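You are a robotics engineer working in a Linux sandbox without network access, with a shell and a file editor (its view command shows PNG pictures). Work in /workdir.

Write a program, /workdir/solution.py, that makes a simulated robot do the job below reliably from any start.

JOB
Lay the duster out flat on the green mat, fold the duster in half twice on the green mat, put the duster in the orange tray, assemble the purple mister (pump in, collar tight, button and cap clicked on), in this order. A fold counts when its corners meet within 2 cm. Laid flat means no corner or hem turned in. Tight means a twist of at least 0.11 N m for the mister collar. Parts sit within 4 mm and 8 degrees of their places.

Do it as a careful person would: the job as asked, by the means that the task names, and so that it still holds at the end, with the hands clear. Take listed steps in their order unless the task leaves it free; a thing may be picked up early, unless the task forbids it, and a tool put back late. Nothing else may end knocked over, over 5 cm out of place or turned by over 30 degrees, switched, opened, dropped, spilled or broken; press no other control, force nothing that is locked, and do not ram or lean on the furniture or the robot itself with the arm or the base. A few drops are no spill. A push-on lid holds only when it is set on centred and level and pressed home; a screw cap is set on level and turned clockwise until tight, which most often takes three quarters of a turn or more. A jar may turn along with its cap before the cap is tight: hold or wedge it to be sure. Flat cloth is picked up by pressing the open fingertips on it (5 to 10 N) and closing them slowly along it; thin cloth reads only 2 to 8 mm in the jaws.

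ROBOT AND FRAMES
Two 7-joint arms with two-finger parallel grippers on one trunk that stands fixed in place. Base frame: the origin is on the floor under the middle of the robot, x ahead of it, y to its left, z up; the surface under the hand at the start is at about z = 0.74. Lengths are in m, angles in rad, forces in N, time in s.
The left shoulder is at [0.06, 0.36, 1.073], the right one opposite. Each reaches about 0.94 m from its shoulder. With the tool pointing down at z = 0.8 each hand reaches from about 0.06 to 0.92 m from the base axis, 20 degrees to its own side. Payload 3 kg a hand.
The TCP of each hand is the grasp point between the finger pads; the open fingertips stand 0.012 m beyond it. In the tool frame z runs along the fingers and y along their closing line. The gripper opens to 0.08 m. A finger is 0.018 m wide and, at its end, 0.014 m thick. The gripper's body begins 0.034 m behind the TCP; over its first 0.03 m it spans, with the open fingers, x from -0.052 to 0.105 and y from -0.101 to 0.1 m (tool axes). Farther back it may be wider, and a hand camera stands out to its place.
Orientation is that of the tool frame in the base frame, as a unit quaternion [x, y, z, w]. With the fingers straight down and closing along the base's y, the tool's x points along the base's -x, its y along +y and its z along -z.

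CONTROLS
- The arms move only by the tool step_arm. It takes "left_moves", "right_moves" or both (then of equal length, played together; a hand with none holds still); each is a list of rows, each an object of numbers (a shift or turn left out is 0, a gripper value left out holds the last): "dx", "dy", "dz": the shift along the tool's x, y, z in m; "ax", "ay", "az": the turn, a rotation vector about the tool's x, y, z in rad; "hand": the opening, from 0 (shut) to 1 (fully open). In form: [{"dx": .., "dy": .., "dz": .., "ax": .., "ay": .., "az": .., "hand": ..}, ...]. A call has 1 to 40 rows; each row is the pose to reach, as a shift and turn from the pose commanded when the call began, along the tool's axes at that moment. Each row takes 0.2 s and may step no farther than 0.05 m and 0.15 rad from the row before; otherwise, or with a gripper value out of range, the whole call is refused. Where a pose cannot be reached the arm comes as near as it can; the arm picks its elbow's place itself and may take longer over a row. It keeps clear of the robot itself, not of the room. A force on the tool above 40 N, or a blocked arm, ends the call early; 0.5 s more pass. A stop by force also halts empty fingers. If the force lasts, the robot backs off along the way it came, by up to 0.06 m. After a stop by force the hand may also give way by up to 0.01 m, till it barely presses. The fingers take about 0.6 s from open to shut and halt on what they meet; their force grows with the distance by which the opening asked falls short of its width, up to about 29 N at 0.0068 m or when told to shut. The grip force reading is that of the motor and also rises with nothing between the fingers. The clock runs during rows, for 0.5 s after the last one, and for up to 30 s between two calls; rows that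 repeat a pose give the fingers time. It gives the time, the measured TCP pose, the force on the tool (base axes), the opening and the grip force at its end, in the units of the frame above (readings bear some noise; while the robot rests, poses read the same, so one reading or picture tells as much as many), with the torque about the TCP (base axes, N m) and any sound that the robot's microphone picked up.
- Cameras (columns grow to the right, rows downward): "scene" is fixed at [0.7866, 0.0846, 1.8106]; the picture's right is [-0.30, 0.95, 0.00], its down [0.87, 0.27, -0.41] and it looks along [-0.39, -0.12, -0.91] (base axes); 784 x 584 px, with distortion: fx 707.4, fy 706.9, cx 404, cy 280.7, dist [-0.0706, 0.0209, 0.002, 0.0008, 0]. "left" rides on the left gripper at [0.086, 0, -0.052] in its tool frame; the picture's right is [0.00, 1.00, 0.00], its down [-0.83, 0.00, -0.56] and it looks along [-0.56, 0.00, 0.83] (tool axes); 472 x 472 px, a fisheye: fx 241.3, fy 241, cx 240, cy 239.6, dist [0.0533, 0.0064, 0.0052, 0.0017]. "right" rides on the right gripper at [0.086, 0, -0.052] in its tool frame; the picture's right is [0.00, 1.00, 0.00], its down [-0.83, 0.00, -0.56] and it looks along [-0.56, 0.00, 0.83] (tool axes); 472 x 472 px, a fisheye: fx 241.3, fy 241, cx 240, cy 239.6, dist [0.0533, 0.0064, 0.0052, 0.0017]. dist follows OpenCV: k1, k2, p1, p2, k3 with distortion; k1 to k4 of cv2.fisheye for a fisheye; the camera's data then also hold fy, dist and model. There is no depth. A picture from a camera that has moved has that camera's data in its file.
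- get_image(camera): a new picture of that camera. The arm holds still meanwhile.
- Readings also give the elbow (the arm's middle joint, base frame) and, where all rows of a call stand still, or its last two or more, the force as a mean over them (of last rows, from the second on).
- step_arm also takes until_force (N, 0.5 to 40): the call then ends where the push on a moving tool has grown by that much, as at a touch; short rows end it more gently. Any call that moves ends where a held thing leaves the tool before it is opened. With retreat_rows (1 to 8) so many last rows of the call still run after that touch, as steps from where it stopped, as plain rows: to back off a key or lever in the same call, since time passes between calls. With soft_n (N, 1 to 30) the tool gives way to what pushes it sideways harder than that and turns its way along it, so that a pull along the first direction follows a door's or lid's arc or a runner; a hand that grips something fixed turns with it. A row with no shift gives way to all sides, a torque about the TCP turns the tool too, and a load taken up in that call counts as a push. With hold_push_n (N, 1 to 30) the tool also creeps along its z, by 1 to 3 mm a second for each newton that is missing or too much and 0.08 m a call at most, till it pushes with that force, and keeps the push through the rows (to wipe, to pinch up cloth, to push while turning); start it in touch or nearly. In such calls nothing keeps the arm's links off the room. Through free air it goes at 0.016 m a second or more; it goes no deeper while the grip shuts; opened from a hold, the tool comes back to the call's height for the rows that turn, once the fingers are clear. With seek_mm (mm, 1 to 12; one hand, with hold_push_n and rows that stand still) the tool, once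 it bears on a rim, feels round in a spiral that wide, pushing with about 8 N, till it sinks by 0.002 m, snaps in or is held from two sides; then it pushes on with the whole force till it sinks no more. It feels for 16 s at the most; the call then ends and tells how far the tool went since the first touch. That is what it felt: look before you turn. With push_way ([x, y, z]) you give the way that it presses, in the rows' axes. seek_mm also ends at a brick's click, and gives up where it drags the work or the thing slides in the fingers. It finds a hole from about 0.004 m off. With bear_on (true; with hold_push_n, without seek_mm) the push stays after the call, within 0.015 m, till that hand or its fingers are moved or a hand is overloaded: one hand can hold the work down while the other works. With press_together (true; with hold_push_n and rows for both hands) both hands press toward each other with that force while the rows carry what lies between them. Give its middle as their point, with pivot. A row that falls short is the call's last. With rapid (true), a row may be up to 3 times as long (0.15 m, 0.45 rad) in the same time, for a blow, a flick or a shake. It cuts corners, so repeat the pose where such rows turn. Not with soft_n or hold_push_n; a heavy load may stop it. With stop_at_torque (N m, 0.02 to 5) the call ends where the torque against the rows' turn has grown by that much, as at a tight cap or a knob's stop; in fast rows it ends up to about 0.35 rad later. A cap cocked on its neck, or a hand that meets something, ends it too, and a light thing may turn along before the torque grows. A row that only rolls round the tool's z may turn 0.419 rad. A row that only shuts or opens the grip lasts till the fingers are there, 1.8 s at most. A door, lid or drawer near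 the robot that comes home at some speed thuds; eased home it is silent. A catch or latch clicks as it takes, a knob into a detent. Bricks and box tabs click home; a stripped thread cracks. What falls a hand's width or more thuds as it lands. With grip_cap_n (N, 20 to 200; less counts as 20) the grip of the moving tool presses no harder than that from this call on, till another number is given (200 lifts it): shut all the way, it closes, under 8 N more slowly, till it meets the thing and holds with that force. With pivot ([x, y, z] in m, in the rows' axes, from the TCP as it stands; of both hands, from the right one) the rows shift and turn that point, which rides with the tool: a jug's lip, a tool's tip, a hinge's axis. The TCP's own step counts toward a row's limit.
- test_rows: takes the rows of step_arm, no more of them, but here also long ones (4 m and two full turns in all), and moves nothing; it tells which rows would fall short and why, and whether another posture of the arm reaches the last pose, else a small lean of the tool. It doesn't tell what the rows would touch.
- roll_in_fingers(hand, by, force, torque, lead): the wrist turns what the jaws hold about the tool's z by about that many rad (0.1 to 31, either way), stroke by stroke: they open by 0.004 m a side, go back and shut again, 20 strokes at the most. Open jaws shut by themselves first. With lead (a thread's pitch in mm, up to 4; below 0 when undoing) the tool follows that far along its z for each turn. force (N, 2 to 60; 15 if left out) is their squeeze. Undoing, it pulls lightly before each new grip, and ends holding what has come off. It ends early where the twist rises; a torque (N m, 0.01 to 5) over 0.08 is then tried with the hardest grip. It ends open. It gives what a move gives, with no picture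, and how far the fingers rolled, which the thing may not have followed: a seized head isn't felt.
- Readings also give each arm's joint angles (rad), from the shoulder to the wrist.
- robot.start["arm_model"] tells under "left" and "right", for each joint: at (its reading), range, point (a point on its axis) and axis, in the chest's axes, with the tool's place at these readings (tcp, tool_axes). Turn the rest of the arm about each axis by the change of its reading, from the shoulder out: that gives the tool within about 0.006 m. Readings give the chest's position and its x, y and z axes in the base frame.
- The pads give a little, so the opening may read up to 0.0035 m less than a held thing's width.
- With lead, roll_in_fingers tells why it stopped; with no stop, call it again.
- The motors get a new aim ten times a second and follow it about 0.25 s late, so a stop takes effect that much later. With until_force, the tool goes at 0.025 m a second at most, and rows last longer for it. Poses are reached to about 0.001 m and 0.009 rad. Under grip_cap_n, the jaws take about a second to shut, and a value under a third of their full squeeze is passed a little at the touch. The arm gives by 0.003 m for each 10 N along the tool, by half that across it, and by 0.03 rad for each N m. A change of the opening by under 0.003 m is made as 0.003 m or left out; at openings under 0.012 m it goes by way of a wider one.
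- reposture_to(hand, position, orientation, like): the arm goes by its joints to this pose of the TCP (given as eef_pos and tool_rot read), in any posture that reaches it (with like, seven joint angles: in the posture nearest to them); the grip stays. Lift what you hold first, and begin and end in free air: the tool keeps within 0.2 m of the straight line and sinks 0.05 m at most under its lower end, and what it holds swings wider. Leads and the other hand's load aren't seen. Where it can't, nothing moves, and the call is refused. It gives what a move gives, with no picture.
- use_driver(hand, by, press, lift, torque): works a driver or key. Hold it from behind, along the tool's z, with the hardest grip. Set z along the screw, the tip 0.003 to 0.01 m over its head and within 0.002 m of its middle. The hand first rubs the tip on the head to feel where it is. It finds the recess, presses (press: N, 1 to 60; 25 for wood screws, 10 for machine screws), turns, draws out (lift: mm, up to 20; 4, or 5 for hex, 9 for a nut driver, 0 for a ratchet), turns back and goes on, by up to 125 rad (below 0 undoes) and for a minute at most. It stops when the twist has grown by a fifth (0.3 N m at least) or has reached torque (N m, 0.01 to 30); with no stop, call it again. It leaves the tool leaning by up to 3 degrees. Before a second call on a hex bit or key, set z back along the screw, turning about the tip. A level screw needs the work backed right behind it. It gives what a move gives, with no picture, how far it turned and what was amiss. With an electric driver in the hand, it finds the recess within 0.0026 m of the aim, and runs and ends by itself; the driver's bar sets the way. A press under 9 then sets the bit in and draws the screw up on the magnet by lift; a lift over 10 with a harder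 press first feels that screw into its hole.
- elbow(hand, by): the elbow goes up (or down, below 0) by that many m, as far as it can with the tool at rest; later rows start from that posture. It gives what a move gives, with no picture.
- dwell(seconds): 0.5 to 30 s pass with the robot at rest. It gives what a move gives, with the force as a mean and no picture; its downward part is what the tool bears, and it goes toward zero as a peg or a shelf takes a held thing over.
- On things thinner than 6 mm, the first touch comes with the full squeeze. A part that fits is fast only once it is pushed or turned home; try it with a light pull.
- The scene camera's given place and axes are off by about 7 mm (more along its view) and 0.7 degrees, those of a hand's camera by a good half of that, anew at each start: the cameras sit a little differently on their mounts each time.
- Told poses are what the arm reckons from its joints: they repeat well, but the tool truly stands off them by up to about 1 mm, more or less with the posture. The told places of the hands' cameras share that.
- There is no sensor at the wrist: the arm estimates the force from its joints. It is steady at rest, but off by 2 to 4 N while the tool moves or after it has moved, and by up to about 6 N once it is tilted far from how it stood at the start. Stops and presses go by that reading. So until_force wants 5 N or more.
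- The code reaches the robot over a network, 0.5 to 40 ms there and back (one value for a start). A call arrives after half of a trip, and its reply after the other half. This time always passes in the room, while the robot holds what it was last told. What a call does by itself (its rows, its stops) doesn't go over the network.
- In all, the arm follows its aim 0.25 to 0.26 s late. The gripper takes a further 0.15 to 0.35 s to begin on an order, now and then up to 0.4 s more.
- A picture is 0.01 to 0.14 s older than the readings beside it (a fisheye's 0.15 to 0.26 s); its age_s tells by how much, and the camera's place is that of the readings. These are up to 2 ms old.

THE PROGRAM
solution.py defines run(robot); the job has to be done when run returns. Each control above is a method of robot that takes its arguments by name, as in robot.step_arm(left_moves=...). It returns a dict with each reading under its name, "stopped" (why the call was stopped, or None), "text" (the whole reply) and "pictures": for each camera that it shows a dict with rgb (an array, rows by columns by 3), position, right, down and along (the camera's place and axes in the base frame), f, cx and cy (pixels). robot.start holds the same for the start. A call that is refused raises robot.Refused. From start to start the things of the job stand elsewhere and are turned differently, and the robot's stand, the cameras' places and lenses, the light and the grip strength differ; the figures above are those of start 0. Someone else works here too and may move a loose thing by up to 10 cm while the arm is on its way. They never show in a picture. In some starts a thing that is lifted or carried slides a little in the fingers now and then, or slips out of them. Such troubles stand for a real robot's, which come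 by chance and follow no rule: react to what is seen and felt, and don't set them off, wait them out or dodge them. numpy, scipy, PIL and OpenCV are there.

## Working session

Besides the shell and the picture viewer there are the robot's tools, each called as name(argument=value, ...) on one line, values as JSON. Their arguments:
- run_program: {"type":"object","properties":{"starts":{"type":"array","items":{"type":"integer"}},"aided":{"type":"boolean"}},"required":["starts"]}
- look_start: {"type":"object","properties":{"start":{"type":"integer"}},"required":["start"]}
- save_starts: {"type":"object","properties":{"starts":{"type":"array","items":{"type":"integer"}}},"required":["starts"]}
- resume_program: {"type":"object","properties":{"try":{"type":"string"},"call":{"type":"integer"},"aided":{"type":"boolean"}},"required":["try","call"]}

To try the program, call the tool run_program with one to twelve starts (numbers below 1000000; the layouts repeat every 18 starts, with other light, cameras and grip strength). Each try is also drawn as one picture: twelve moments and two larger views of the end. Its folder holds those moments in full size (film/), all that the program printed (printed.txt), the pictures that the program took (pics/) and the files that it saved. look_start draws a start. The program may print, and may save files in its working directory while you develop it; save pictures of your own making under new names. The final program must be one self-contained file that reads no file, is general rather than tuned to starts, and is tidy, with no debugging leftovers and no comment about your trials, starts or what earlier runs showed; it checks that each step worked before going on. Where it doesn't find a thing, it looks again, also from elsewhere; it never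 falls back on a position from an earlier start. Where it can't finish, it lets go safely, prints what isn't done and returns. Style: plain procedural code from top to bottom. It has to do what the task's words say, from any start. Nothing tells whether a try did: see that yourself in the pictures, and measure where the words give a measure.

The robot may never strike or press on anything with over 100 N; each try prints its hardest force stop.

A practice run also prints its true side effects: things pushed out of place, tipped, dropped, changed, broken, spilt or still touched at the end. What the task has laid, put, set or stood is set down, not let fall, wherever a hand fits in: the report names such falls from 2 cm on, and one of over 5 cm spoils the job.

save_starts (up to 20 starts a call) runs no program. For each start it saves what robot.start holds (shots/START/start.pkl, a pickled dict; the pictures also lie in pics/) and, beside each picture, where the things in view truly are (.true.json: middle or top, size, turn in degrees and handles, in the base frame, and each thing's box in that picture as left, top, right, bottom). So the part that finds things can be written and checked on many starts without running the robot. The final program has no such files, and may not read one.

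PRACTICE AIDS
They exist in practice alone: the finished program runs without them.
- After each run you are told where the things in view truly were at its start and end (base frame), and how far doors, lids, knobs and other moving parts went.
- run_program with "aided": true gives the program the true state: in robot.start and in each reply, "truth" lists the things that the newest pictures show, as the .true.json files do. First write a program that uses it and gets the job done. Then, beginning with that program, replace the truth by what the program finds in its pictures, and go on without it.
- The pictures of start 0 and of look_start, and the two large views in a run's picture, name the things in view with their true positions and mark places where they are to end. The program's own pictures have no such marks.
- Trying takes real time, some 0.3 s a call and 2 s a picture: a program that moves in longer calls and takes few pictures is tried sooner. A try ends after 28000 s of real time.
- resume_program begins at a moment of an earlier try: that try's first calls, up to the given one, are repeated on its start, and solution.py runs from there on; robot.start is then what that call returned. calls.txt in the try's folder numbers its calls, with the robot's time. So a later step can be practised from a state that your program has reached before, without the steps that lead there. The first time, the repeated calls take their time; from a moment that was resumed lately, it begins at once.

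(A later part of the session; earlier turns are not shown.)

```bash
cd /workdir; cat src/50_cloth_move.py
```

```text
# ---------------------------------------------------------------- handling the duster

DUSTER = 0.30                   # its side
WIDE = 0.056                    # the opening for a pinch that can be smoothed out again
HEM_INSET, END_INSET = 0.042, 0.02
FLAP = 0.045                    # so much of a pinched hem hangs below the fingertips
TOUCH = MAT_TOP + TIP + 0.002   # the TCP's height with the fingertips on one layer
LIGHT = (0.002, 0.0, -0.002, -0.003)
FIRM = (-0.002, -0.003, -0.0035)
CLUTTER = 0.803                 # beside the mat the hands stay above this height


def at_mat(x, y):
    mat = now["mat"]
    return mat[:2] + x * heading(mat[2]) + y * heading(mat[2] + np.pi / 2)


def is_clear(q):
    """Whether the hand's body keeps off the bottle and above what stands beside the mat."""
    points = body_points(q)
    beside = np.abs((points[:, :2] - now["mat"][:2]) @ heading(now["mat"][2] + np.pi / 2)) > now["mat"][3] + 0.006
    near = np.linalg.norm(points[:, :2] - now["bottle"][:2], axis=1) < 0.036
    return not ((beside & (points[:, 2] < CLUTTER)) | (near & (points[:, 2] < 0.885))).any()


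def reachable(hand, q):
    """The pose, leaning as far as the arm needs, and raised so that the hand's body clears the mat."""
    q = leaned_to_reach(hand, q)
    return shifted(q, [0, 0, max(0.0, MAT_TOP + 0.012 - body_points(q)[:, 2].min())])


def pinch_pose(hand, xy, yaws, pitches=(0.1, 0.0, 0.22, -0.12, -0.25)):
    """The first pose with one of these yaws and pitches in which the hand can pinch at xy; None if there is none."""
    for yaw in yaws:
        for pitch in pitches:
            q = unwound(hand, pose(xy, TOUCH + 0.007 * max(0.0, abs(pitch) - 0.1), yaw, pitch))
            if can_reach(hand, q) and is_clear(q):
                return q
    return None


def corner_pose(hand, tip, along, inward, insets=(END_INSET, HEM_INSET)):
    """The pose on a corner with the fingers closing across its hem; along leads from the tip along that hem."""
    return pinch_pose(hand, tip + insets[0] * along + insets[1] * inward, bearing(along) + np.array([0.0, 0.12, -0.12, 0.24, -0.24]))


def holding(hands, least=0.0011):
    return all(least < opening(hand) < 0.02 for hand in hands)


def press_along(poses, step, widths=None):
    """Fingertips on cloth meet brief jolts; the move is taken up again after them."""
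    for _ in range(3):
        if not follow({hand: [q] for hand, q in poses.items()}, step, 0.14, widths, rest=1):
            break


def close_on(poses, heights, width, least=0.0017):
    """Press the open fingertips on the cloth and close them, at each of these heights in turn till all hands have cloth."""
    empty = list(poses)
    for number, height in enumerate(heights):
        if number:
            set_jaws(dict.fromkeys(empty, width))
        for _ in range(4):
            if max(map(opening, empty)) > 0.014:
                press_along({hand: shifted(poses[hand], [0, 0, height]) for hand in empty if opening(hand) > 0.014}, 0.005)
            if not set_jaws(dict.fromkeys(empty, 0.0))["stopped"]:
                break
        log("PINCH", height, [(hand, float(tool(hand)[2].round(4)), opening(hand), now[hand + "_force"][2]) for hand in empty])  #dev
        empty = [hand for hand in poses if not holding([hand], least)]
        if not empty:
            break
    return holding(poses)


def pinch(poses, heights=FIRM, width=WIDE):
    if any(q is None for q in poses.values()):
        log("MISS no pinch pose", poses)  #dev
        return False
    if travel({hand: shifted(q, [0, 0, 0.04]) for hand, q in poses.items()}, widths=dict.fromkeys(poses, width), rest=1):
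        return False
    follow({hand: [shifted(q, [0, 0, 0.012])] for hand, q in poses.items()}, 0.03, 0.14)
    return close_on(poses, heights, width)


def lift(hands, by=0.08):
    return follow({hand: [leaned_to_reach(hand, shifted(tool(hand), [0, 0, by]))] for hand in hands}, 0.04, 0.14)


def let_go(hands, width=0.04):
    """Open and rise. Shutting and opening once more frees cloth that clings to a pad."""
    set_jaws(dict.fromkeys(hands, width))
    lift(hands)
    set_jaws(dict.fromkeys(hands, 0.0))
    set_jaws(dict.fromkeys(hands, width))


def look_at_duster():
    travel({"right": parking("right")})
    return cloth_view(look_from("left", view_pose("left", now["mat"][:2], 1.14, 0.0, 0.4)))


def hanging_shape(shots, top):
    """The points under the hand at which all the pictures show the duster."""
    line = np.arange(-0.15, 0.15, 0.004)
    points = np.stack(np.meshgrid(top[0] + line, top[1] + line, top[2] - np.arange(0.1, 0.42, 0.004), indexing="ij"), -1)
    votes, empty = 0, False
    for shot in shots:
        red, blue, _ = tints(shot["rgb"])
        woven = grown(closed(opened((red > 0.3) & (blue > -0.2) & (blue < 0.25), 1), 13), 1)
        pixels = project(shot, points)
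        seen, hit = in_sight(shot, pixels), sample(woven.astype(np.uint8), pixels) > 0
        votes, empty = votes + (seen & hit), empty | (seen & ~hit)
    labels, count = ndimage.label((votes >= 2) & ~empty, np.ones((3, 3, 3)))
    sizes = np.bincount(labels.ravel())[1:]
    return points[labels == 1 + np.argmax(sizes)] if count and sizes.max() > 300 else None


def take_any_edge(view, attempt):
    """The left hand pinches the outline: of a heap anywhere, else a little way from a corner."""
    depth = ndimage.distance_transform_edt(view["mask"]) * view["cell"]
    places = cell_places(view)
    middle, ring = places[view["mask"]].mean(0), places[(np.abs(depth - min(0.026, 0.8 * depth.max())) < 0.001) & on_mat(places, 0.015)]
    spots = [tip["at"] + 0.105 * tip[way] for tip in cloth_tips(view) if is_corner(tip) for way in ("ahead", "behind")]
    way = heading((2.2, 1.0, 3.3, 0.2)[attempt % 4])
    spread = cloth_area(view) > 0.4 * DUSTER ** 2
    costs = np.linalg.norm(ring - max(spots, key=lambda spot: spot @ way), axis=1) if spread and spots else -ring @ way
    for spot in ring[np.argsort(costs)[::40]]:
        q = pinch_pose("left", spot, bearing(middle - spot) + np.add.outer([0.0, 0.3, -0.3, 0.7, -0.7, 1.2, -1.2], [0.0, np.pi]).ravel())
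        if q is not None:
            return pinch({"left": q}, *((FIRM, 0.045) if spread and attempt else (LIGHT, 0.034)))
    return False


def take_lowest_corner():
    """The left hand hangs the duster up and the right one takes its lowest point, which is a corner."""
    top = leaned_to_reach("left", pose(at_mat(-0.05, 0.0), now["top"], -1.2))
    move("left", shifted(tool("left"), [0, 0, 0.12]), unwound("left", top), step=0.06)
    if not holding(["left"]):
        return False
    shots = []
    for yaw in (0.6, 2.1, 1.35):
        swing("right", view_pose("right", top[:2], top[2] - 0.23, yaw, -0.75, 0.28))
        set_jaws({"right": FULL_OPEN})
        shots.append(picture("right"))
    shape = hanging_shape(shots, top)
    if shape is None or not holding(["left"]):
        return False
    lowest = shape[:, 2].min()
    tip = shape[shape[:, 2] < lowest + 0.003]
    tip = tip[np.argmin(np.linalg.norm(tip - tip.mean(0), axis=1))]
    grip = shape[(np.abs(shape[:, 2] - lowest - 0.022) < 0.005) & (np.linalg.norm(shape - tip, axis=1) < 0.045)].mean(0)
    log("HANG", top[:3], "lowest", shape[shape[:, 2] < lowest + 0.003].mean(0), "grip", grip, truth("duster"))  #dev
    goal = pose(grip[:2], grip[2], 1.7, now["under"])
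    swing("right", shifted(goal, -0.11 * axes(goal)[:, 2] - 0.01 * UP))
    creep("right", shifted(goal, -0.02 * axes(goal)[:, 2] - 0.01 * UP), goal, rest=1)
    set_jaws({"right": 0.0})
    log("TAKEN", opening("left"), opening("right"), truth("duster"))  #dev
    return holding(HANDS)


def held_pair(middle, way, z, span, pitch=0.1):
    """The two hands' poses, side by side and facing this way, with their cameras outward."""
    return {hand: reachable(hand, pose(middle + SIDE[hand] * span / 2 * heading(way + np.pi / 2), z, way - SIDE[hand] * np.pi / 2, pitch))
            for hand in HANDS}


def move_pair(steps, *limits, hands=HANDS, **options):
    return follow({hand: [unwound(hand, step[hand]) for step in steps] for hand in hands}, *limits, **options)


def hands_apart():
    return float(np.linalg.norm(tool("left")[:3] - tool("right")[:3]))


def laying_arc(start, end, high, low):
    """Places and heights along which hanging cloth is drawn onto a top, its lower end first and always a little taut."""
    return [(start + (end - start) * share, low + (high - low) * (1 - share ** 1.5)) for share in np.linspace(0.0, 1.0, 12)]


def hang_up(there):
    """Both hands lift the duster clear of the mat and bring it to these poses. Tells whether they still hold it."""
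    here, there = {hand: tool(hand) for hand in HANDS}, {hand: unwound(hand, there[hand]) for hand in HANDS}
    lines = [(poses["left"] - poses["right"])[:2] for poses in (here, there)]
    ready = []
    for share in np.linspace(0.1, 1.0, 6):
        between = {hand: here[hand] + share * (there[hand] - here[hand]) for hand in HANDS}
        middle = (between["left"] + between["right"])[:2] / 2
        span = np.linalg.norm(lines, axis=1) @ [1 - share, share]
        half = span / 2 * heading(bearing(lines[0]) + share * wrap(bearing(lines[1]) - bearing(lines[0])))
        ready.append({hand: reachable(hand, np.r_[middle + SIDE[hand] * half, there[hand][2] + 0.05, between[hand][3:]]) for hand in HANDS})
    stop = move_pair(ready + [there], 0.05, 0.2, rest=2)
    log("READY", stop, opening("left"), opening("right"), truth("duster"))  #dev
    return not stop and holding(HANDS)


def pull_taut(most):
    """The hands move apart till the cloth pulls. Returns the span at which it is just slack."""
    half = (tool("left") - tool("right"))[:3] * max(0.0, most / hands_apart() - 1) / 2
    before = hands_apart()  #dev
    follow({hand: [shifted(tool(hand), SIDE[hand] * half)] for hand in HANDS}, 0.003, 0.14, until_force=5)
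    log("TAUT", round(before, 4), round(hands_apart(), 4), now["left_force"], now["right_force"], opening("left"), opening("right"))  #dev
    return hands_apart() - 0.005


def lay_down(arc):
    """Both hands follow the arc. Tells whether they still hold the duster."""
    stop = move_pair(arc, 0.045, 0.14)
    log("LAID", stop, opening("left"), opening("right"), now["left_force"], now["right_force"], truth("duster"))  #dev
    if now.get("peek"): picture("left"); picture("right")  #dev
    return not stop and holding(HANDS)


def put_hem_down(hands, forward):
    """The hem hangs from the pinch as a flap; drawing back on the way down lays it out ahead."""
    steps = ((0.003, 0.017), (0.02, 0.027), (0.04, 0.037))
    follow({hand: [shifted(tool(hand), np.r_[-back * forward, -down]) for back, down in steps] for hand in hands}, 0.012, 0.14)
    let_go(hands, 0.03)


def tug(corners):
    """Shut fingertips press on the very corners and draw them along the mat; corners gives each hand's pose and shift."""
    poses = {hand: q for hand, (q, _) in corners.items()}
    if travel({hand: shifted(q, [0, 0, 0.03]) for hand, q in poses.items()}, 0.9, dict.fromkeys(poses, 0.0), rest=1):
        return
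    follow({hand: [shifted(q, [0, 0, 0.01])] for hand, q in poses.items()}, 0.03, 0.14)
    press_along({hand: shifted(q, [0, 0, -0.001]) for hand, q in poses.items()}, 0.005)
    press_along({hand: shifted(q, np.r_[by, -0.001]) for hand, (q, by) in corners.items()}, 0.01)
    log("TUGGED", {h: c[1].round(3) for h, c in corners.items()}, [now[h + "_force"] for h in corners], truth("duster"))  #dev
    lift(list(poses))


def slack_places(view, drawn):
    """The hem that was drawn this way is slack. Returns for each hand a pose on its corner and the way that this has to go or,
    with the corners in their places, the same for the spot where a hem bows in the most. Returns also how much is amiss."""
    edges = cloth_edges(view, 4)
    if len(edges) < 4:
        return {}, np.inf
    number = int(np.argmax([np.cos(edge["inward"] - drawn) for edge in edges]))
    smooth, _, slack, _ = edges[number:] + edges[:number]
    if min(edge["length"] for edge in edges) < DUSTER - 0.1 or abs(smooth["length"] - DUSTER) > 0.014 or not all(map(is_corner, smooth["tips"])):
        return {}, np.inf
    out, middle = heading(smooth["inward"]), (smooth["tips"][0]["at"] + smooth["tips"][1]["at"]) / 2
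    places, amiss = {}, 0.0
    for tip, side in zip(slack["tips"], (-1, 1)):
        aside = heading(smooth["inward"] + side * np.pi / 2)
        hand, need = "left" if aside[1] > 0 else "right", middle + DUSTER * out + DUSTER / 2 * aside - tip["at"]
        places[hand] = (corner_pose(hand, tip["end"], -aside, -out, (0.009, 0.011)), need + 0.004 * (out + aside))
        amiss = max(amiss, need @ out, need @ aside, 0.5 * np.linalg.norm(need))
    if amiss < 0.009:
        bows = [((edge["tips"][0]["edge"] - edge["tips"][0]["at"]) @ heading(edge["inward"]), edge) for edge in edges]
        bow, edge = max(bows, key=lambda one: one[0].max())
        spot, inward, amiss = edge["tips"][0]["edge"][np.argmax(bow)], heading(edge["inward"]), bow.max()
        hand = "left" if spot[1] > now["mat"][1] - 0.05 else "right"
        yaws = edge["inward"] + np.array([1, -1]) * np.pi / 2
        places = {hand: (pinch_pose(hand, spot + 0.011 * inward, yaws), -(amiss + 0.004) * inward)}
    return (places, amiss) if amiss > 0.008 and all(q is not None for q, _ in places.values()) else ({}, np.inf)


def give_up_grips():
    """Lower whatever the hands hold onto the middle of the mat, and let go."""
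    set_jaws({hand: 0.0 if opening(hand) < 0.02 else opening(hand) for hand in HANDS}, 3)
    hand = "left" if holding(["left"]) else "right"
    other = "left" if hand == "right" else "right"
    let_go([other])
    if holding([hand]):
        travel({other: parking(other)}, 1.08)
        steps = [pose(at_mat(x, 0.0), z, -SIDE[hand] * 1.2) for x, z in ((0.06, 1.17), (0.04, 1.0), (-0.06, 0.78))]
        move(hand, raised(hand, tool(hand), 1.12), *[unwound(hand, reachable(hand, q)) for q in steps], step=0.05)
    let_go([hand])


def take_second_corner():
    """Laid down by both hands, the duster is a triangle. Its tip is the corner next to the right hand's."""
    taut, way = np.clip(hands_apart(), 0.22, 0.4), 0.12
    span = min(taut, 0.29)
    end = at_mat(-0.125, -0.115) + span / 2 * heading(way + np.pi / 2)
    move_pair([held_pair(end + 0.12 * heading(way), way, 1.15, taut, 0.0)], 0.05, 0.2, rest=2)
    arc = [held_pair(middle, way, z, span, 0.0) for middle, z in laying_arc(end + 0.28 * heading(way), end, 1.01, 0.8)]
    if not hang_up(arc[0]) or not lay_down(arc[1:]):
        return False
    set_jaws({"left": 0.04})
    aside = shifted(pose(at_mat(-0.135, -0.125), 0.815, np.pi / 2), [0, 0, 0, 0, 0.1, -0.35])
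    creep("left", shifted(tool("left"), [0.03, 0, 0.1]), step=0.04)
    swing("right", aside)
    view = cloth_view(look_from("left", view_pose("left", at_mat(0.01, 0.1), 1.14, -0.3, 0.4)))
    tips = [] if view is None else [tip for tip in cloth_tips(view) if is_corner(tip, 2.0)]
< truncated lines 288-293 >
... inward = heading(bearing(tip["behind"]) - np.pi / 2)
    return pinch({"left": corner_pose("left", tip["at"], tip["behind"], inward)})


def hem_grips(view, inward):
    """The two hands' poses on the ends of the hem from which the duster lies this way; None if they can't take it."""
    rim = cloth_rim(view)
    first, last = (np.argmax(rim @ heading(inward + side * 0.75 * np.pi)) for side in (1, -1))
    hem = np.roll(rim, -first, 0)[:(last - first) % len(rim)]
    if np.linalg.norm(rim[last] - rim[first]) < 0.19:
        return None
    hem = hem[len(hem) // 5:-len(hem) // 5]
    along = np.linalg.svd(hem - hem.mean(0), full_matrices=False)[2][0]
    along, inward = along * np.sign(along[1]), along[::-1] * [1, -1]
    inward = inward * np.sign(inward @ (rim.mean(0) - hem.mean(0)))
    line = np.arange(-46, 47) * view["cell"]
    offsets = np.stack(np.meshgrid(line, line, indexing="ij"), -1)
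    pads = (np.abs(offsets @ along) < END_INSET - 0.002) & (np.abs(offsets @ inward) < HEM_INSET - 0.002)
    places = cell_places(view)
    places = places[(cv2.erode(view["mask"].astype(np.uint8), pads.astype(np.uint8)) > 0) & on_mat(places, 0.012)]
    if len(places) < 100:
        return None
    poses = {hand: pinch_pose(hand, places[np.argmax(places @ (SIDE[hand] * along - inward))],
                              bearing(-SIDE[hand] * along) + np.array([0.0, 0.12, -0.12, 0.24, -0.24])) for hand in HANDS}
    log("HEM", round(float(np.linalg.norm(rim[last] - rim[first])), 3), round(bearing(inward), 2), {h: None if q is None else (q[:2] - now["mat"][:2]).round(3) for h, q in poses.items()})  #dev
    if any(q is None for q in poses.values()) or np.linalg.norm((poses["left"] - poses["right"])[:2]) < 0.16:
        return None
    return poses


def spread_out(drawn):
    """The hands hold a hem by its ends. They hang the duster up and draw it this way onto the mat, so that the trailing hem lies smooth."""
    ahead = np.cos(drawn)
    start = at_mat(np.clip(now["mat"][0] - 0.2 * ahead, 0.31, 0.845) - now["mat"][0], 0.02)
    if lift(HANDS, 0.12) or not hang_up(held_pair(start, 0.0, 1.0, max(0.2, hands_apart() - 0.012))):
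        return False
    span = pull_taut(DUSTER - 0.025)
    if not lay_down([held_pair(middle, 0.0, z, span) for middle, z in laying_arc(start, at_mat(0.09 * ahead, 0.02), 1.0, TOUCH + FLAP)]):
        return False
    put_hem_down(HANDS, heading(drawn))
    return True


def is_square(view, sides, slack):
    """Whether the duster lies on the mat with four clean corners and sides of these lengths."""
    edges = cloth_edges(view)
    lengths = np.sort([edge["length"] for edge in edges])
    return (len(edges) == 4 and all(is_corner(edge["tips"][0]) and edge["stray"] < slack + 0.004 for edge in edges)
            and np.abs(lengths - np.repeat(sorted(sides), 2)).max() < slack and on_mat(cloth_rim(view), -0.004).all())


def lay_flat():
    """Returns the view of the flat duster, or None."""
    hangings, passes, tugs, drawn, before = 0, 0, 0, None, np.inf
    while True:
        view = look_at_duster()
        show(view)  #dev
        if view is None or is_square(view, (DUSTER, DUSTER), 0.011):
            return view
        spread = drawn is not None and cloth_area(view) > 0.47 * DUSTER ** 2
        places, amiss = slack_places(view, drawn) if spread and tugs < 4 else ({}, np.inf)
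        poses = hem_grips(view, drawn) if spread and passes < 5 else None
        if places and amiss < 0.75 * before + 0.008:
            tug(places)
            tugs, before, done = tugs + 1, amiss, True
        elif poses:
            passes, tugs, before = passes + 1, 0, np.inf
            if not pinch(poses) and max(map(opening, HANDS)) < 0.02:
                let_go(HANDS, WIDE)
                continue
            drawn = np.pi - drawn
            done = holding(HANDS) and spread_out(drawn)
        elif hangings < now.get("most", 12):
            hangings, passes, tugs, drawn, before = hangings + 1, 0, 0, 0.0, np.inf
            done = take_any_edge(view, hangings - 1) and take_lowest_corner() and take_second_corner() and spread_out(drawn)
        else:
            return None
        if not done:
            log("MISS")  #dev
            give_up_grips()
            drawn = None


# ---------------------------------------------------------------- folding

LENGTHWISE = np.pi / 3          # the way along the duster once it is folded
SCOOP = 0.05                    # so much of an edge is pushed up into the jaws


def fold_once(view):
    """The hands lift the middle line till the halves hang together, and draw them onto the mat."""
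    edges = sorted(cloth_edges(view, 4), key=lambda edge: np.sin(edge["inward"]))
    left, right = edge_middle(edges[0]), edge_middle(edges[-1])
    across = unit(left - right)
    if not pinch({"left": pinch_pose("left", left - 0.017 * across, [bearing(-across)]),
                  "right": pinch_pose("right", right + 0.017 * across, [bearing(across)])}, FIRM, 0.045):
        return False
    hang, span, way = MAT_TOP + TIP + DUSTER / 2 - 0.014, hands_apart() - 0.004, LENGTHWISE - np.pi / 2
    if move_pair([held_pair((left + right) / 2, bearing(across) - np.pi / 2, hang + 0.025, span)], 0.04, 0.14):
        return False
    span = pull_taut(span + 0.024) + 0.003
    end = at_mat(-0.005, 0.015) - (DUSTER / 4 - 0.022) * heading(way)
    arc = [held_pair(place, way, z, span) for place, z in laying_arc(end + 0.165 * heading(way), end, hang, TOUCH + 0.006)]
    if not hang_up(arc[0]) or not lay_down(arc[1:]):
        return False
    let_go(HANDS, 0.03)
    return True


def outer_corner(view, spot, outward):
    """Where the outermost edges of the layers meet, and the way that this corner points; it is looked for near this spot and way."""
    rim = cloth_rim(view)
    rim = rim[np.linalg.norm(rim - spot, axis=1) < 0.15]
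    if len(rim) < 100:
        return None
    rim = rim[np.linalg.norm(rim - rim[np.argmax(rim @ heading(outward))], axis=1) < 0.085]
    fits = []
    for way in outward + np.arange(-0.4, 0.4, 0.01):
        normals = np.array([heading(way - np.pi / 4), heading(way + np.pi / 4)])
        reach = (rim @ normals.T).max(0)
        fits.append(((reach - rim @ normals.T).min(1).mean(), reach @ normals, way))
    log("CORNER", now["npic"], spot, round(outward, 2), min(fits, key=lambda fit: fit[0]), truth("duster"))  #dev
    return min(fits, key=lambda fit: fit[0])[1:]


def squeeze_pose(tip, outward, pitch=0.0):
    """A pinch takes only the layer that it touches. The right fingertips stand on the mat on both sides of a corner, to take them all."""
    return unwound("right", pose(tip - 0.026 * heading(outward), TOUCH, outward + np.pi, pitch))


def pin_and_set(poses, inward, width):
    """The jaws go slowly to this width, while the finger that lies this way keeps its place. The poses are those for shut jaws."""
    for _ in range(5):
        rows = {}
        for hand, q in poses.items():
            widths = np.linspace(opening(hand), width, 13)[[*range(13), 12]]
            rows[hand + "_moves"] = [row_to(tool(hand), shifted(q, -was / 2 * inward), aim) for was, aim in zip(widths, widths[1:])]
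        if not order("step_arm", **rows)["stopped"]:
            return


def scoop(poses, inward):
    """A pinch takes only the layer that it touches. So one fingertip pins all layers, and the other, on the mat, pushes their edges in."""
    press_along({hand: shifted(q, -opening(hand) / 2 * inward) for hand, q in poses.items()}, 0.005)
    if now.get("peek"): picture("right"); log("DOWN", now["npic"], [(now[h + "_force"], now[h + "_torque"]) for h in poses], truth("duster"))  #dev
    pin_and_set(poses, inward, 0.013)
    if now.get("peek"): picture("right"); log("TENT", now["npic"], [(now[h + "_force"], opening(h)) for h in poses], truth("duster"))  #dev
    return close_on({hand: shifted(q, -0.004 * inward) for hand, q in poses.items()}, [0.0], WIDE)


def held_end(place, z, way, span):
    """The right hand's pose at this place and the left one's beside it, with the duster this way from them. The left one leans away to have room."""
    right, left = pose(place, z, way + np.pi / 2, -0.06), pose(place + span * heading(way + np.pi / 2), z + 0.002, way - np.pi / 2, -0.46)
    lean = leaned_to_reach("right", right) - right + np.r_[0, 0, 0, 0, 0.04 * heading(way - np.pi / 2)]
    return {"left": unwound("left", left + lean), "right": unwound("right", right + lean)}


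def fold_again(view):
    """The hands hang the duster up by one end, draw its lower half onto the mat, and come back to lay their end on the other one."""
    edge = max(cloth_edges(view, 4), key=lambda edge: np.cos(edge["inward"] - LENGTHWISE))
    way, span = edge["inward"], edge["length"] - 0.026
    ahead, aside = heading(way), heading(way + np.pi / 2)
    place = edge["tips"][1]["at"] + SCOOP * ahead + 0.014 * aside
    poses = held_end(place, TOUCH - 0.001, way, span)
    above = {hand: shifted(q, np.r_[-WIDE / 2 * ahead, 0.025]) for hand, q in poses.items()}
    if travel({"left": shifted(above["left"], 0.1 * aside), "right": above["right"]}, widths=dict.fromkeys(HANDS, WIDE), rest=1):
        return False
    if creep("left", above["left"]) or move_pair([{hand: shifted(q, [0, 0, -0.013]) for hand, q in above.items()}], 0.03, 0.14) or not scoop(poses, ahead):
        return False
    if now.get("peek"): picture("right"); log("NECK", now["npic"], tool("left") - poses["left"], tool("right") - poses["right"], truth("duster"))  #dev
    hang = MAT_TOP + TIP + DUSTER - SCOOP - 0.015
    steps = [held_end(place + by * ahead, z, way, span) for by, z in ((0.01, TOUCH + 0.06), (0.07, hang - 0.05))]
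    way, corner = LENGTHWISE, at_mat(np.clip(0.6 - now["mat"][0], -0.04, 0.02), -0.125)
    ahead, side = heading(way), corner + 0.014 * heading(way + np.pi / 2)
    if move_pair(steps + [held_end(side - 0.035 * ahead, hang + 0.035, way, span)], 0.04, 0.14, rest=2):
        return False
    if now.get("peek"): picture("right"); log("HANGS", now["npic"], span, opening("left"), opening("right"), truth("duster"))  #dev
    arc = laying_arc(side - 0.035 * ahead, side + 0.185 * ahead, hang, TOUCH + 0.08) + [(side + 0.12 * ahead, TOUCH + 0.075)]
    if not lay_down([held_end(place, z, way, span) for place, z in arc]):
        return False
    view = cloth_view(picture("right"))
    found = view and outer_corner(view, corner, way - 0.75 * np.pi)
    if not found:
        return False
    way = found[1] + 0.75 * np.pi
    ahead, aside = heading(way), heading(way + np.pi / 2)
    end = found[0] + (SCOOP + 0.005) * ahead + 0.016 * aside
    arc = [held_end(place, z, way, span) for place, z in laying_arc(tool("right")[:2], end, TOUCH + 0.075, TOUCH + 0.009)[1:]]
    if not lay_down(arc):
        return False
    if now.get("peek"): log("SET", now["npic"], tool("right")[:2], *gaps(way), truth("duster"))  #dev
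    pin_and_set(arc[-1], ahead, 0.066)
    if now.get("peek"): picture("right"); log("OPEN", now["npic"], now["right_force"], *gaps(way), truth("duster"))  #dev
    follow({"left": [shifted(tool("left"), [0, 0, 0.04]), shifted(tool("left"), np.r_[0.13 * aside, 0.1])],
            "right": [shifted(tool("right"), [0, 0, 0.04]), shifted(tool("right"), [0, 0, 0.1])]}, 0.04, 0.14)
    return True


def even_corners(tip, outward):
    """The right hand gathers the four corners and draws the duster a little way, so that the layers settle evenly behind them."""
    q = squeeze_pose(tip, outward)
    if not pinch({"right": q}, FIRM, FULL_OPEN):
        return False
    if now.get("peek"): picture("right"); log("KNECK", now["npic"], *gaps(LENGTHWISE), truth("duster"))  #dev
    way = heading(outward + 0.4)
    creep("right", *[shifted(q, np.r_[by * way, up]) for by, up in ((0.008, 0.03), (0.03, 0.05), (0.055, 0.004))])
    set_jaws({"right": 0.06})
    lift(["right"], 0.1)
    return True


# ---------------------------------------------------------------- the tray

TRAY_SIDE, TRAY_RIM, TRAY_FLOOR = 0.21, 0.775, 0.744


def look_for_tray():
    """The tray's middle and turn, or None."""
    spots = [at_mat(0.12, -0.3), at_mat(0.0, -0.5), at_mat(0.15, -0.55), at_mat(0.1, 0.0)]
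    for _ in range(6):
        spot = spots.pop(0) if spots else None
        if spot is None:
            break
        view = top_view(look_from("right", view_pose("right", spot, 1.15, 0.0, 0.28, 0.07)), spot, 0.4, TRAY_RIM, 0.002)
        red, blue, _ = tints(view["rgb"])
        for patch in patches(opened((red > 0.28) & (blue < -0.55) & view["seen"], 4), 1500)[:1]:
            box = to_world(view, cv2.boxPoints(cv2.minAreaRect(outline(patch))))
            log("TRAYBOX", now["npic"], box.mean(0), np.linalg.norm(box - np.roll(box, 1, 0), axis=1), truth("duster tray"))  #dev
            if np.abs(np.linalg.norm(box - np.roll(box, 1, 0), axis=1) - TRAY_SIDE).max() < 0.014:
                return box.mean(0), wrap(4 * bearing(box[1] - box[0])) / 4
            spots.insert(0, box.mean(0))
    return None


def off_tray(points):
    """How far outside the tray's rim these points lie."""
    middle, turn = now["tray"]
    return np.maximum(*(np.abs((points[..., :2] - middle) @ heading(turn + side)) for side in (0.0, np.pi / 2))) - TRAY_SIDE / 2


def draw_into_tray(tip, outward):
    """Hung from one hand, the folded duster would collapse. So the right hand takes its four corners together,
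    and draws it low over the tray's rim and on to the tray's far corner."""
    middle, turn = now["tray"]
    q = squeeze_pose(tip, outward)
    travel({"left": parking("left")})
    if not pinch({"right": q}, FIRM, FULL_OPEN):
        return False
    if now.get("peek"): picture("right"); log("TNECK", now["npic"], *gaps(LENGTHWISE), truth("duster"))  #dev
    way = bearing(middle - q[:2])
    diagonal = way - wrap(4 * (way - turn - np.pi / 4)) / 4
    bend, end = middle - 0.05 * heading(way), middle + 0.074 * heading((way + 3 * diagonal) / 4)
    line = np.r_[np.linspace(q[:2], bend, 14)[1:], np.linspace(bend, end, 8)[1:]]
    line = np.array([place + unit(place - now["bottle"][:2]) * max(0.0, 0.15 - np.linalg.norm(place - now["bottle"][:2])) for place in line])
    heights = np.interp(-off_tray(line), [-0.07, -0.03, 0.035, 0.07], [0.766, 0.798, 0.798, 0.775])
    heights[-7:] = np.minimum.accumulate(heights[-7:])
    yaws = np.linspace(outward, outward + wrap((way + 3 * diagonal) / 4 - outward), len(line)) + np.pi
    steps = [unwound("right", leaned_to_reach("right", pose(place, z, yaw))) for place, z, yaw in zip(line, heights, yaws)]
    while now.get("peek") and len(steps) > 7:  #dev
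        stop = creep("right", *steps[:7]); steps = steps[7:]; picture("right"); log("DRAWN", now["npic"], stop, opening("right"), *gaps(0), truth("duster"))  #dev
    done = not creep("right", *steps) and holding(["right"])
    creep("right", np.r_[steps[-1][:2], TRAY_FLOOR + TIP + 0.006, steps[-1][3:]])
    set_jaws({"right": 0.056})
    lift(["right"])
    return done
```

```bash
cd /workdir; cat dev/e39.py; cat dev/show.py; cat dev/f3.sh; cat dev/devhead.py; cat dev/mh.py; sed -n 283,296p src/50_cloth_move.py
```

```text
def quick(robot):
    begin(robot); restore('050_start%d'%start_number(),12)
    now['tray']=(np.array([0.7646,-0.209]),0.157); now['bottle']=np.array([0.5408,-0.1372,0.874,0.0,0.0,1.0])
    v=cloth_view(picture('left')); show(v)
    fold_once(v)
    v=look_at_duster(); show(v,'fold1')
    return v
def open_corner(view):
    m=cloth_rim(view).mean(0); out=LENGTHWISE-0.75*np.pi
    return outer_corner(view,m+0.1*heading(out),out)
def run(robot):
    v=quick(robot); now['peek']=1
    if not fold_again(v):
        log('RESULT MISS fold2'); picture('left'); picture('right'); return
    v=look_at_duster(); show(v,'fold2'); tip,out=open_corner(v)
    log('RESULT fold2',now['npic'],'call',now['calls'],*gaps(out+0.75*np.pi))
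    if gaps(0)[-1]>0: return
    now['peek']=0
    if not draw_into_tray(tip,out): log('RESULT MISS carry')
    p=look_from('right',view_pose('right',now['tray'][0],1.0,0.0,0.4,0.03)); log('RESULT tray',now['npic'],*gaps(-np.pi/4),truth('duster'))
def show(v,tag='flat?'):
    if v is None: log('LOOK',now['npic'],tag,'call',now['calls'],'t',now['time'],0); return
    log('LOOK',now['npic'],tag,'call',now['calls'],'t',now['time'],round(cloth_area(v)/0.09,3),[(int(e['length']*1000),int(e['stray']*1000)) for e in cloth_edges(v)],truth('duster'))
def gaps(way):
    c=np.array(truth('duster')['own_corners']); m=c.mean(0)
    return 'along',((c-m)[:,:2]@heading(way)*1000).round(),'across',((c-m)[:,:2]@heading(way+np.pi/2)*1000).round(),'xy',round(1000*max(np.linalg.norm((a-b)[:2]) for a in c for b in c)),'max',round(1000*max(np.linalg.norm(a-b) for a in c for b in c))
cd /workdir; r=$1; date; python3 dev/st.py $r c | sed -n '/fold1/,$p' | grep -v 'N *$' | grep -v '^#.*stops so far: [0-9]*, the hardest at 40 N *$' | cut -c1-330;  python3 dev/raw.py 4 0.8 1 $r:${2:-3,4,5,6,7,8,10,11}
import time, pickle, os, sys
def log(*a):
    with open('log.txt', 'a') as f: print(*a, file=f)
def truth(name):
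    d = [x for x in now.get('truth', []) if x['name'] == name]
    return d[0] if d else None
def log_call(control, arguments, reply, started):
    now['calls'] = now.get('calls', 0) + 1
    with open('moves.pkl', 'ab') as f: pickle.dump((control, arguments, {k: v for k, v in reply.items() if k.startswith(('left_', 'right_', 'time', 'stopped'))}), f)
    if control == 'get_image':
        log(f"#{now['calls']} image {arguments['camera']} -> p{now.get('npic', 0) + 1:03d}"); return
    hs = [h for h in HANDS if h + '_moves' in arguments or arguments.get('hand') == h]
    opts = {k: v for k, v in arguments.items() if not k.endswith('_moves') and k != 'rapid'}
    n = max([len(v) for k, v in arguments.items() if k.endswith('_moves')] + [0])
    s = f"#{now['calls']} t={now['time']:.1f} ({time.time() - started:.0f}s) {control if control != 'step_arm' else ''} n{n} {opts or ''}"
    for h in hs:
        s += f" {h[0].upper()} {np.round(tool(h)[:3], 4).tolist()} {np.round(tool(h)[3:], 2).tolist()} F{now[h + '_force']} w{opening(h)} J{np.round(now[h + '_joint angles'], 1).tolist()}"
    extra = [l for l in reply['text'].split('\n') if not l.startswith(('time', 'left_', 'right_', 'chest', 'left joints', 'right joints', 'truth'))]
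    log(s, ('| ' + ' '.join(extra)[:260]) if extra else '')
def keep_picture(shot):
    now['npic'] = now.get('npic', 0) + 1
    pickle.dump(dict(shot, truth=now.get('truth'), mat=now.get('mat'), mount=now.get('mount'), cream=now.get('cream'), call=now['calls']), open(f"p{now['npic']:03d}.pkl", 'wb'))
def begin(robot):
    now.clear(); now.update({k: v for k, v in robot.start.items() if k != 'pictures'}, robot=robot)
def start_number():
    return int(os.getcwd().split('start')[-1])
def restore(run, n):
    p = pickle.load(open(f'/workdir/runs/{run}/p{n:03d}.pkl', 'rb')); now['mat'] = p['mat']; now['mount'] = p['mount']
    get_cream(run, p)
def get_cream(run, p):
    if p.get('cream'): now['cream'] = p['cream']; return
    if now.get('cream_of') == run.split('_')[1]: return
    import glob
    for r in [run] + [os.path.basename(d) for d in sorted(glob.glob('/workdir/runs/*_' + run.split('_')[1]))[::-1]]:
        if not os.path.exists(f'/workdir/runs/{r}/p008.pkl'): continue
        ps = [pickle.load(open(f'/workdir/runs/{r}/p{n:03d}.pkl', 'rb')) for n in range(1, 9)]
        if ps[0].get('mount') is None and [q['camera'][0] for q in ps] == list('rrrrllll'):
            measure_table_colour(ps); now['cream_of'] = run.split('_')[1]; return
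NAME={'bottle':'mister bottle','pump':'mister pump','collar':'mister collar','button':'spray button','cap':'mister cap'}
OFF={'bottle':0.0625,'pump':0.052,'collar':-0.003,'button':0,'cap':0}
def error_of(kind,part):
    kind=kind.split()[0]; t=truth(NAME[kind])
    return None if t is None else ((part[:3]-OFF[kind]*part[3:]-t['centre'])*1000).round(1)
def check_held(hand,kind,held,tag):
    if not now.get('truth'): return
    shot=picture(hand); t=truth(NAME[kind]); b=truth('mister bottle'); p=truth('mister pump')
    part=out_of_hand(tool(hand),held); e=error_of(kind,part)
    seen,share=fit_part([shot],kind,part,(0.003,0.003,0.003,0.1),(6,3,2,1.5))
    log(tag,kind,'p%d'%now['npic'],'call',now['calls'],'err(tool)',None if e is None else (e@axes(tool(hand))).round(1),'seen',((into_hand(tool(hand),seen)-held)*[1000,1000,1000,57,57,57]).round(1),round(share,2),'true',t and (t['centre'],t['tilt']),'bottle',b and b['centre'][:2],'pump',p and p['centre'])
def in_tool(hand,kind,part):
    e=error_of(kind,part)
    return None if e is None else (e@axes(tool(hand))).round(1)
def keep_note(**k):
    pickle.dump(k,open(f"n{now['npic']:03d}.pkl",'wb'))
def true_offset(kind):
    t=truth(NAME[kind]); b=truth('mister bottle'); p=truth('mister pump')
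    if t is None or b is None: return None
    return ((np.array(t['centre'])-b['centre'])[:2]*1000).round(1), t['centre'][2], t['tilt'], 'bottle', b['centre'][:2], b['tilt'], 'pump', p and (((np.array(p['centre'])-b['centre'])[:2]*1000).round(1), p['tilt'])
def dev_stage():
    view=look_at_duster(); pts=cell_places(view)[view['mask']][::20]
    c=[at_mat(x,y) for x in np.arange(-0.15,0.16,0.03) for y in np.arange(-0.13,0.14,0.03)]
    c=[p for p in c if 0.42<p[0]<0.62 and p[1]<0.2]
    now['stage']=max(c,key=lambda p:min(np.linalg.norm(pts-p,axis=1).min(),0.11)-0.1*p[1])
    log('STAGE',now['stage'],np.linalg.norm(pts-now['stage'],axis=1).min())
    aside = shifted(pose(at_mat(-0.135, -0.125), 0.815, np.pi / 2), [0, 0, 0, 0, 0.1, -0.35])
    creep("left", shifted(tool("left"), [0.03, 0, 0.1]), step=0.04)
    swing("right", aside)
    view = cloth_view(look_from("left", view_pose("left", at_mat(0.01, 0.1), 1.14, -0.3, 0.4)))
    tips = [] if view is None else [tip for tip in cloth_tips(view) if is_corner(tip, 2.0)]
    tips = [tip for tip in tips if 0.17 < np.linalg.norm(tip["at"] - aside[:2]) < 0.32 and tip["behind"] @ unit(aside[:2] - tip["at"]) > 0.8]
    log("APEX", now["npic"], [(t["at"] - now["mat"][:2], t["angle"], np.linalg.norm(t["at"] - aside[:2])) for t in tips], truth("duster"))  #dev
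    if not tips:
        return False
    tip = min(tips, key=lambda tip: bearing(tip["at"] - aside[:2]))
    inward = heading(bearing(tip["behind"]) - np.pi / 2)
    return pinch({"left": corner_pose("left", tip["at"], tip["behind"], inward)})
```

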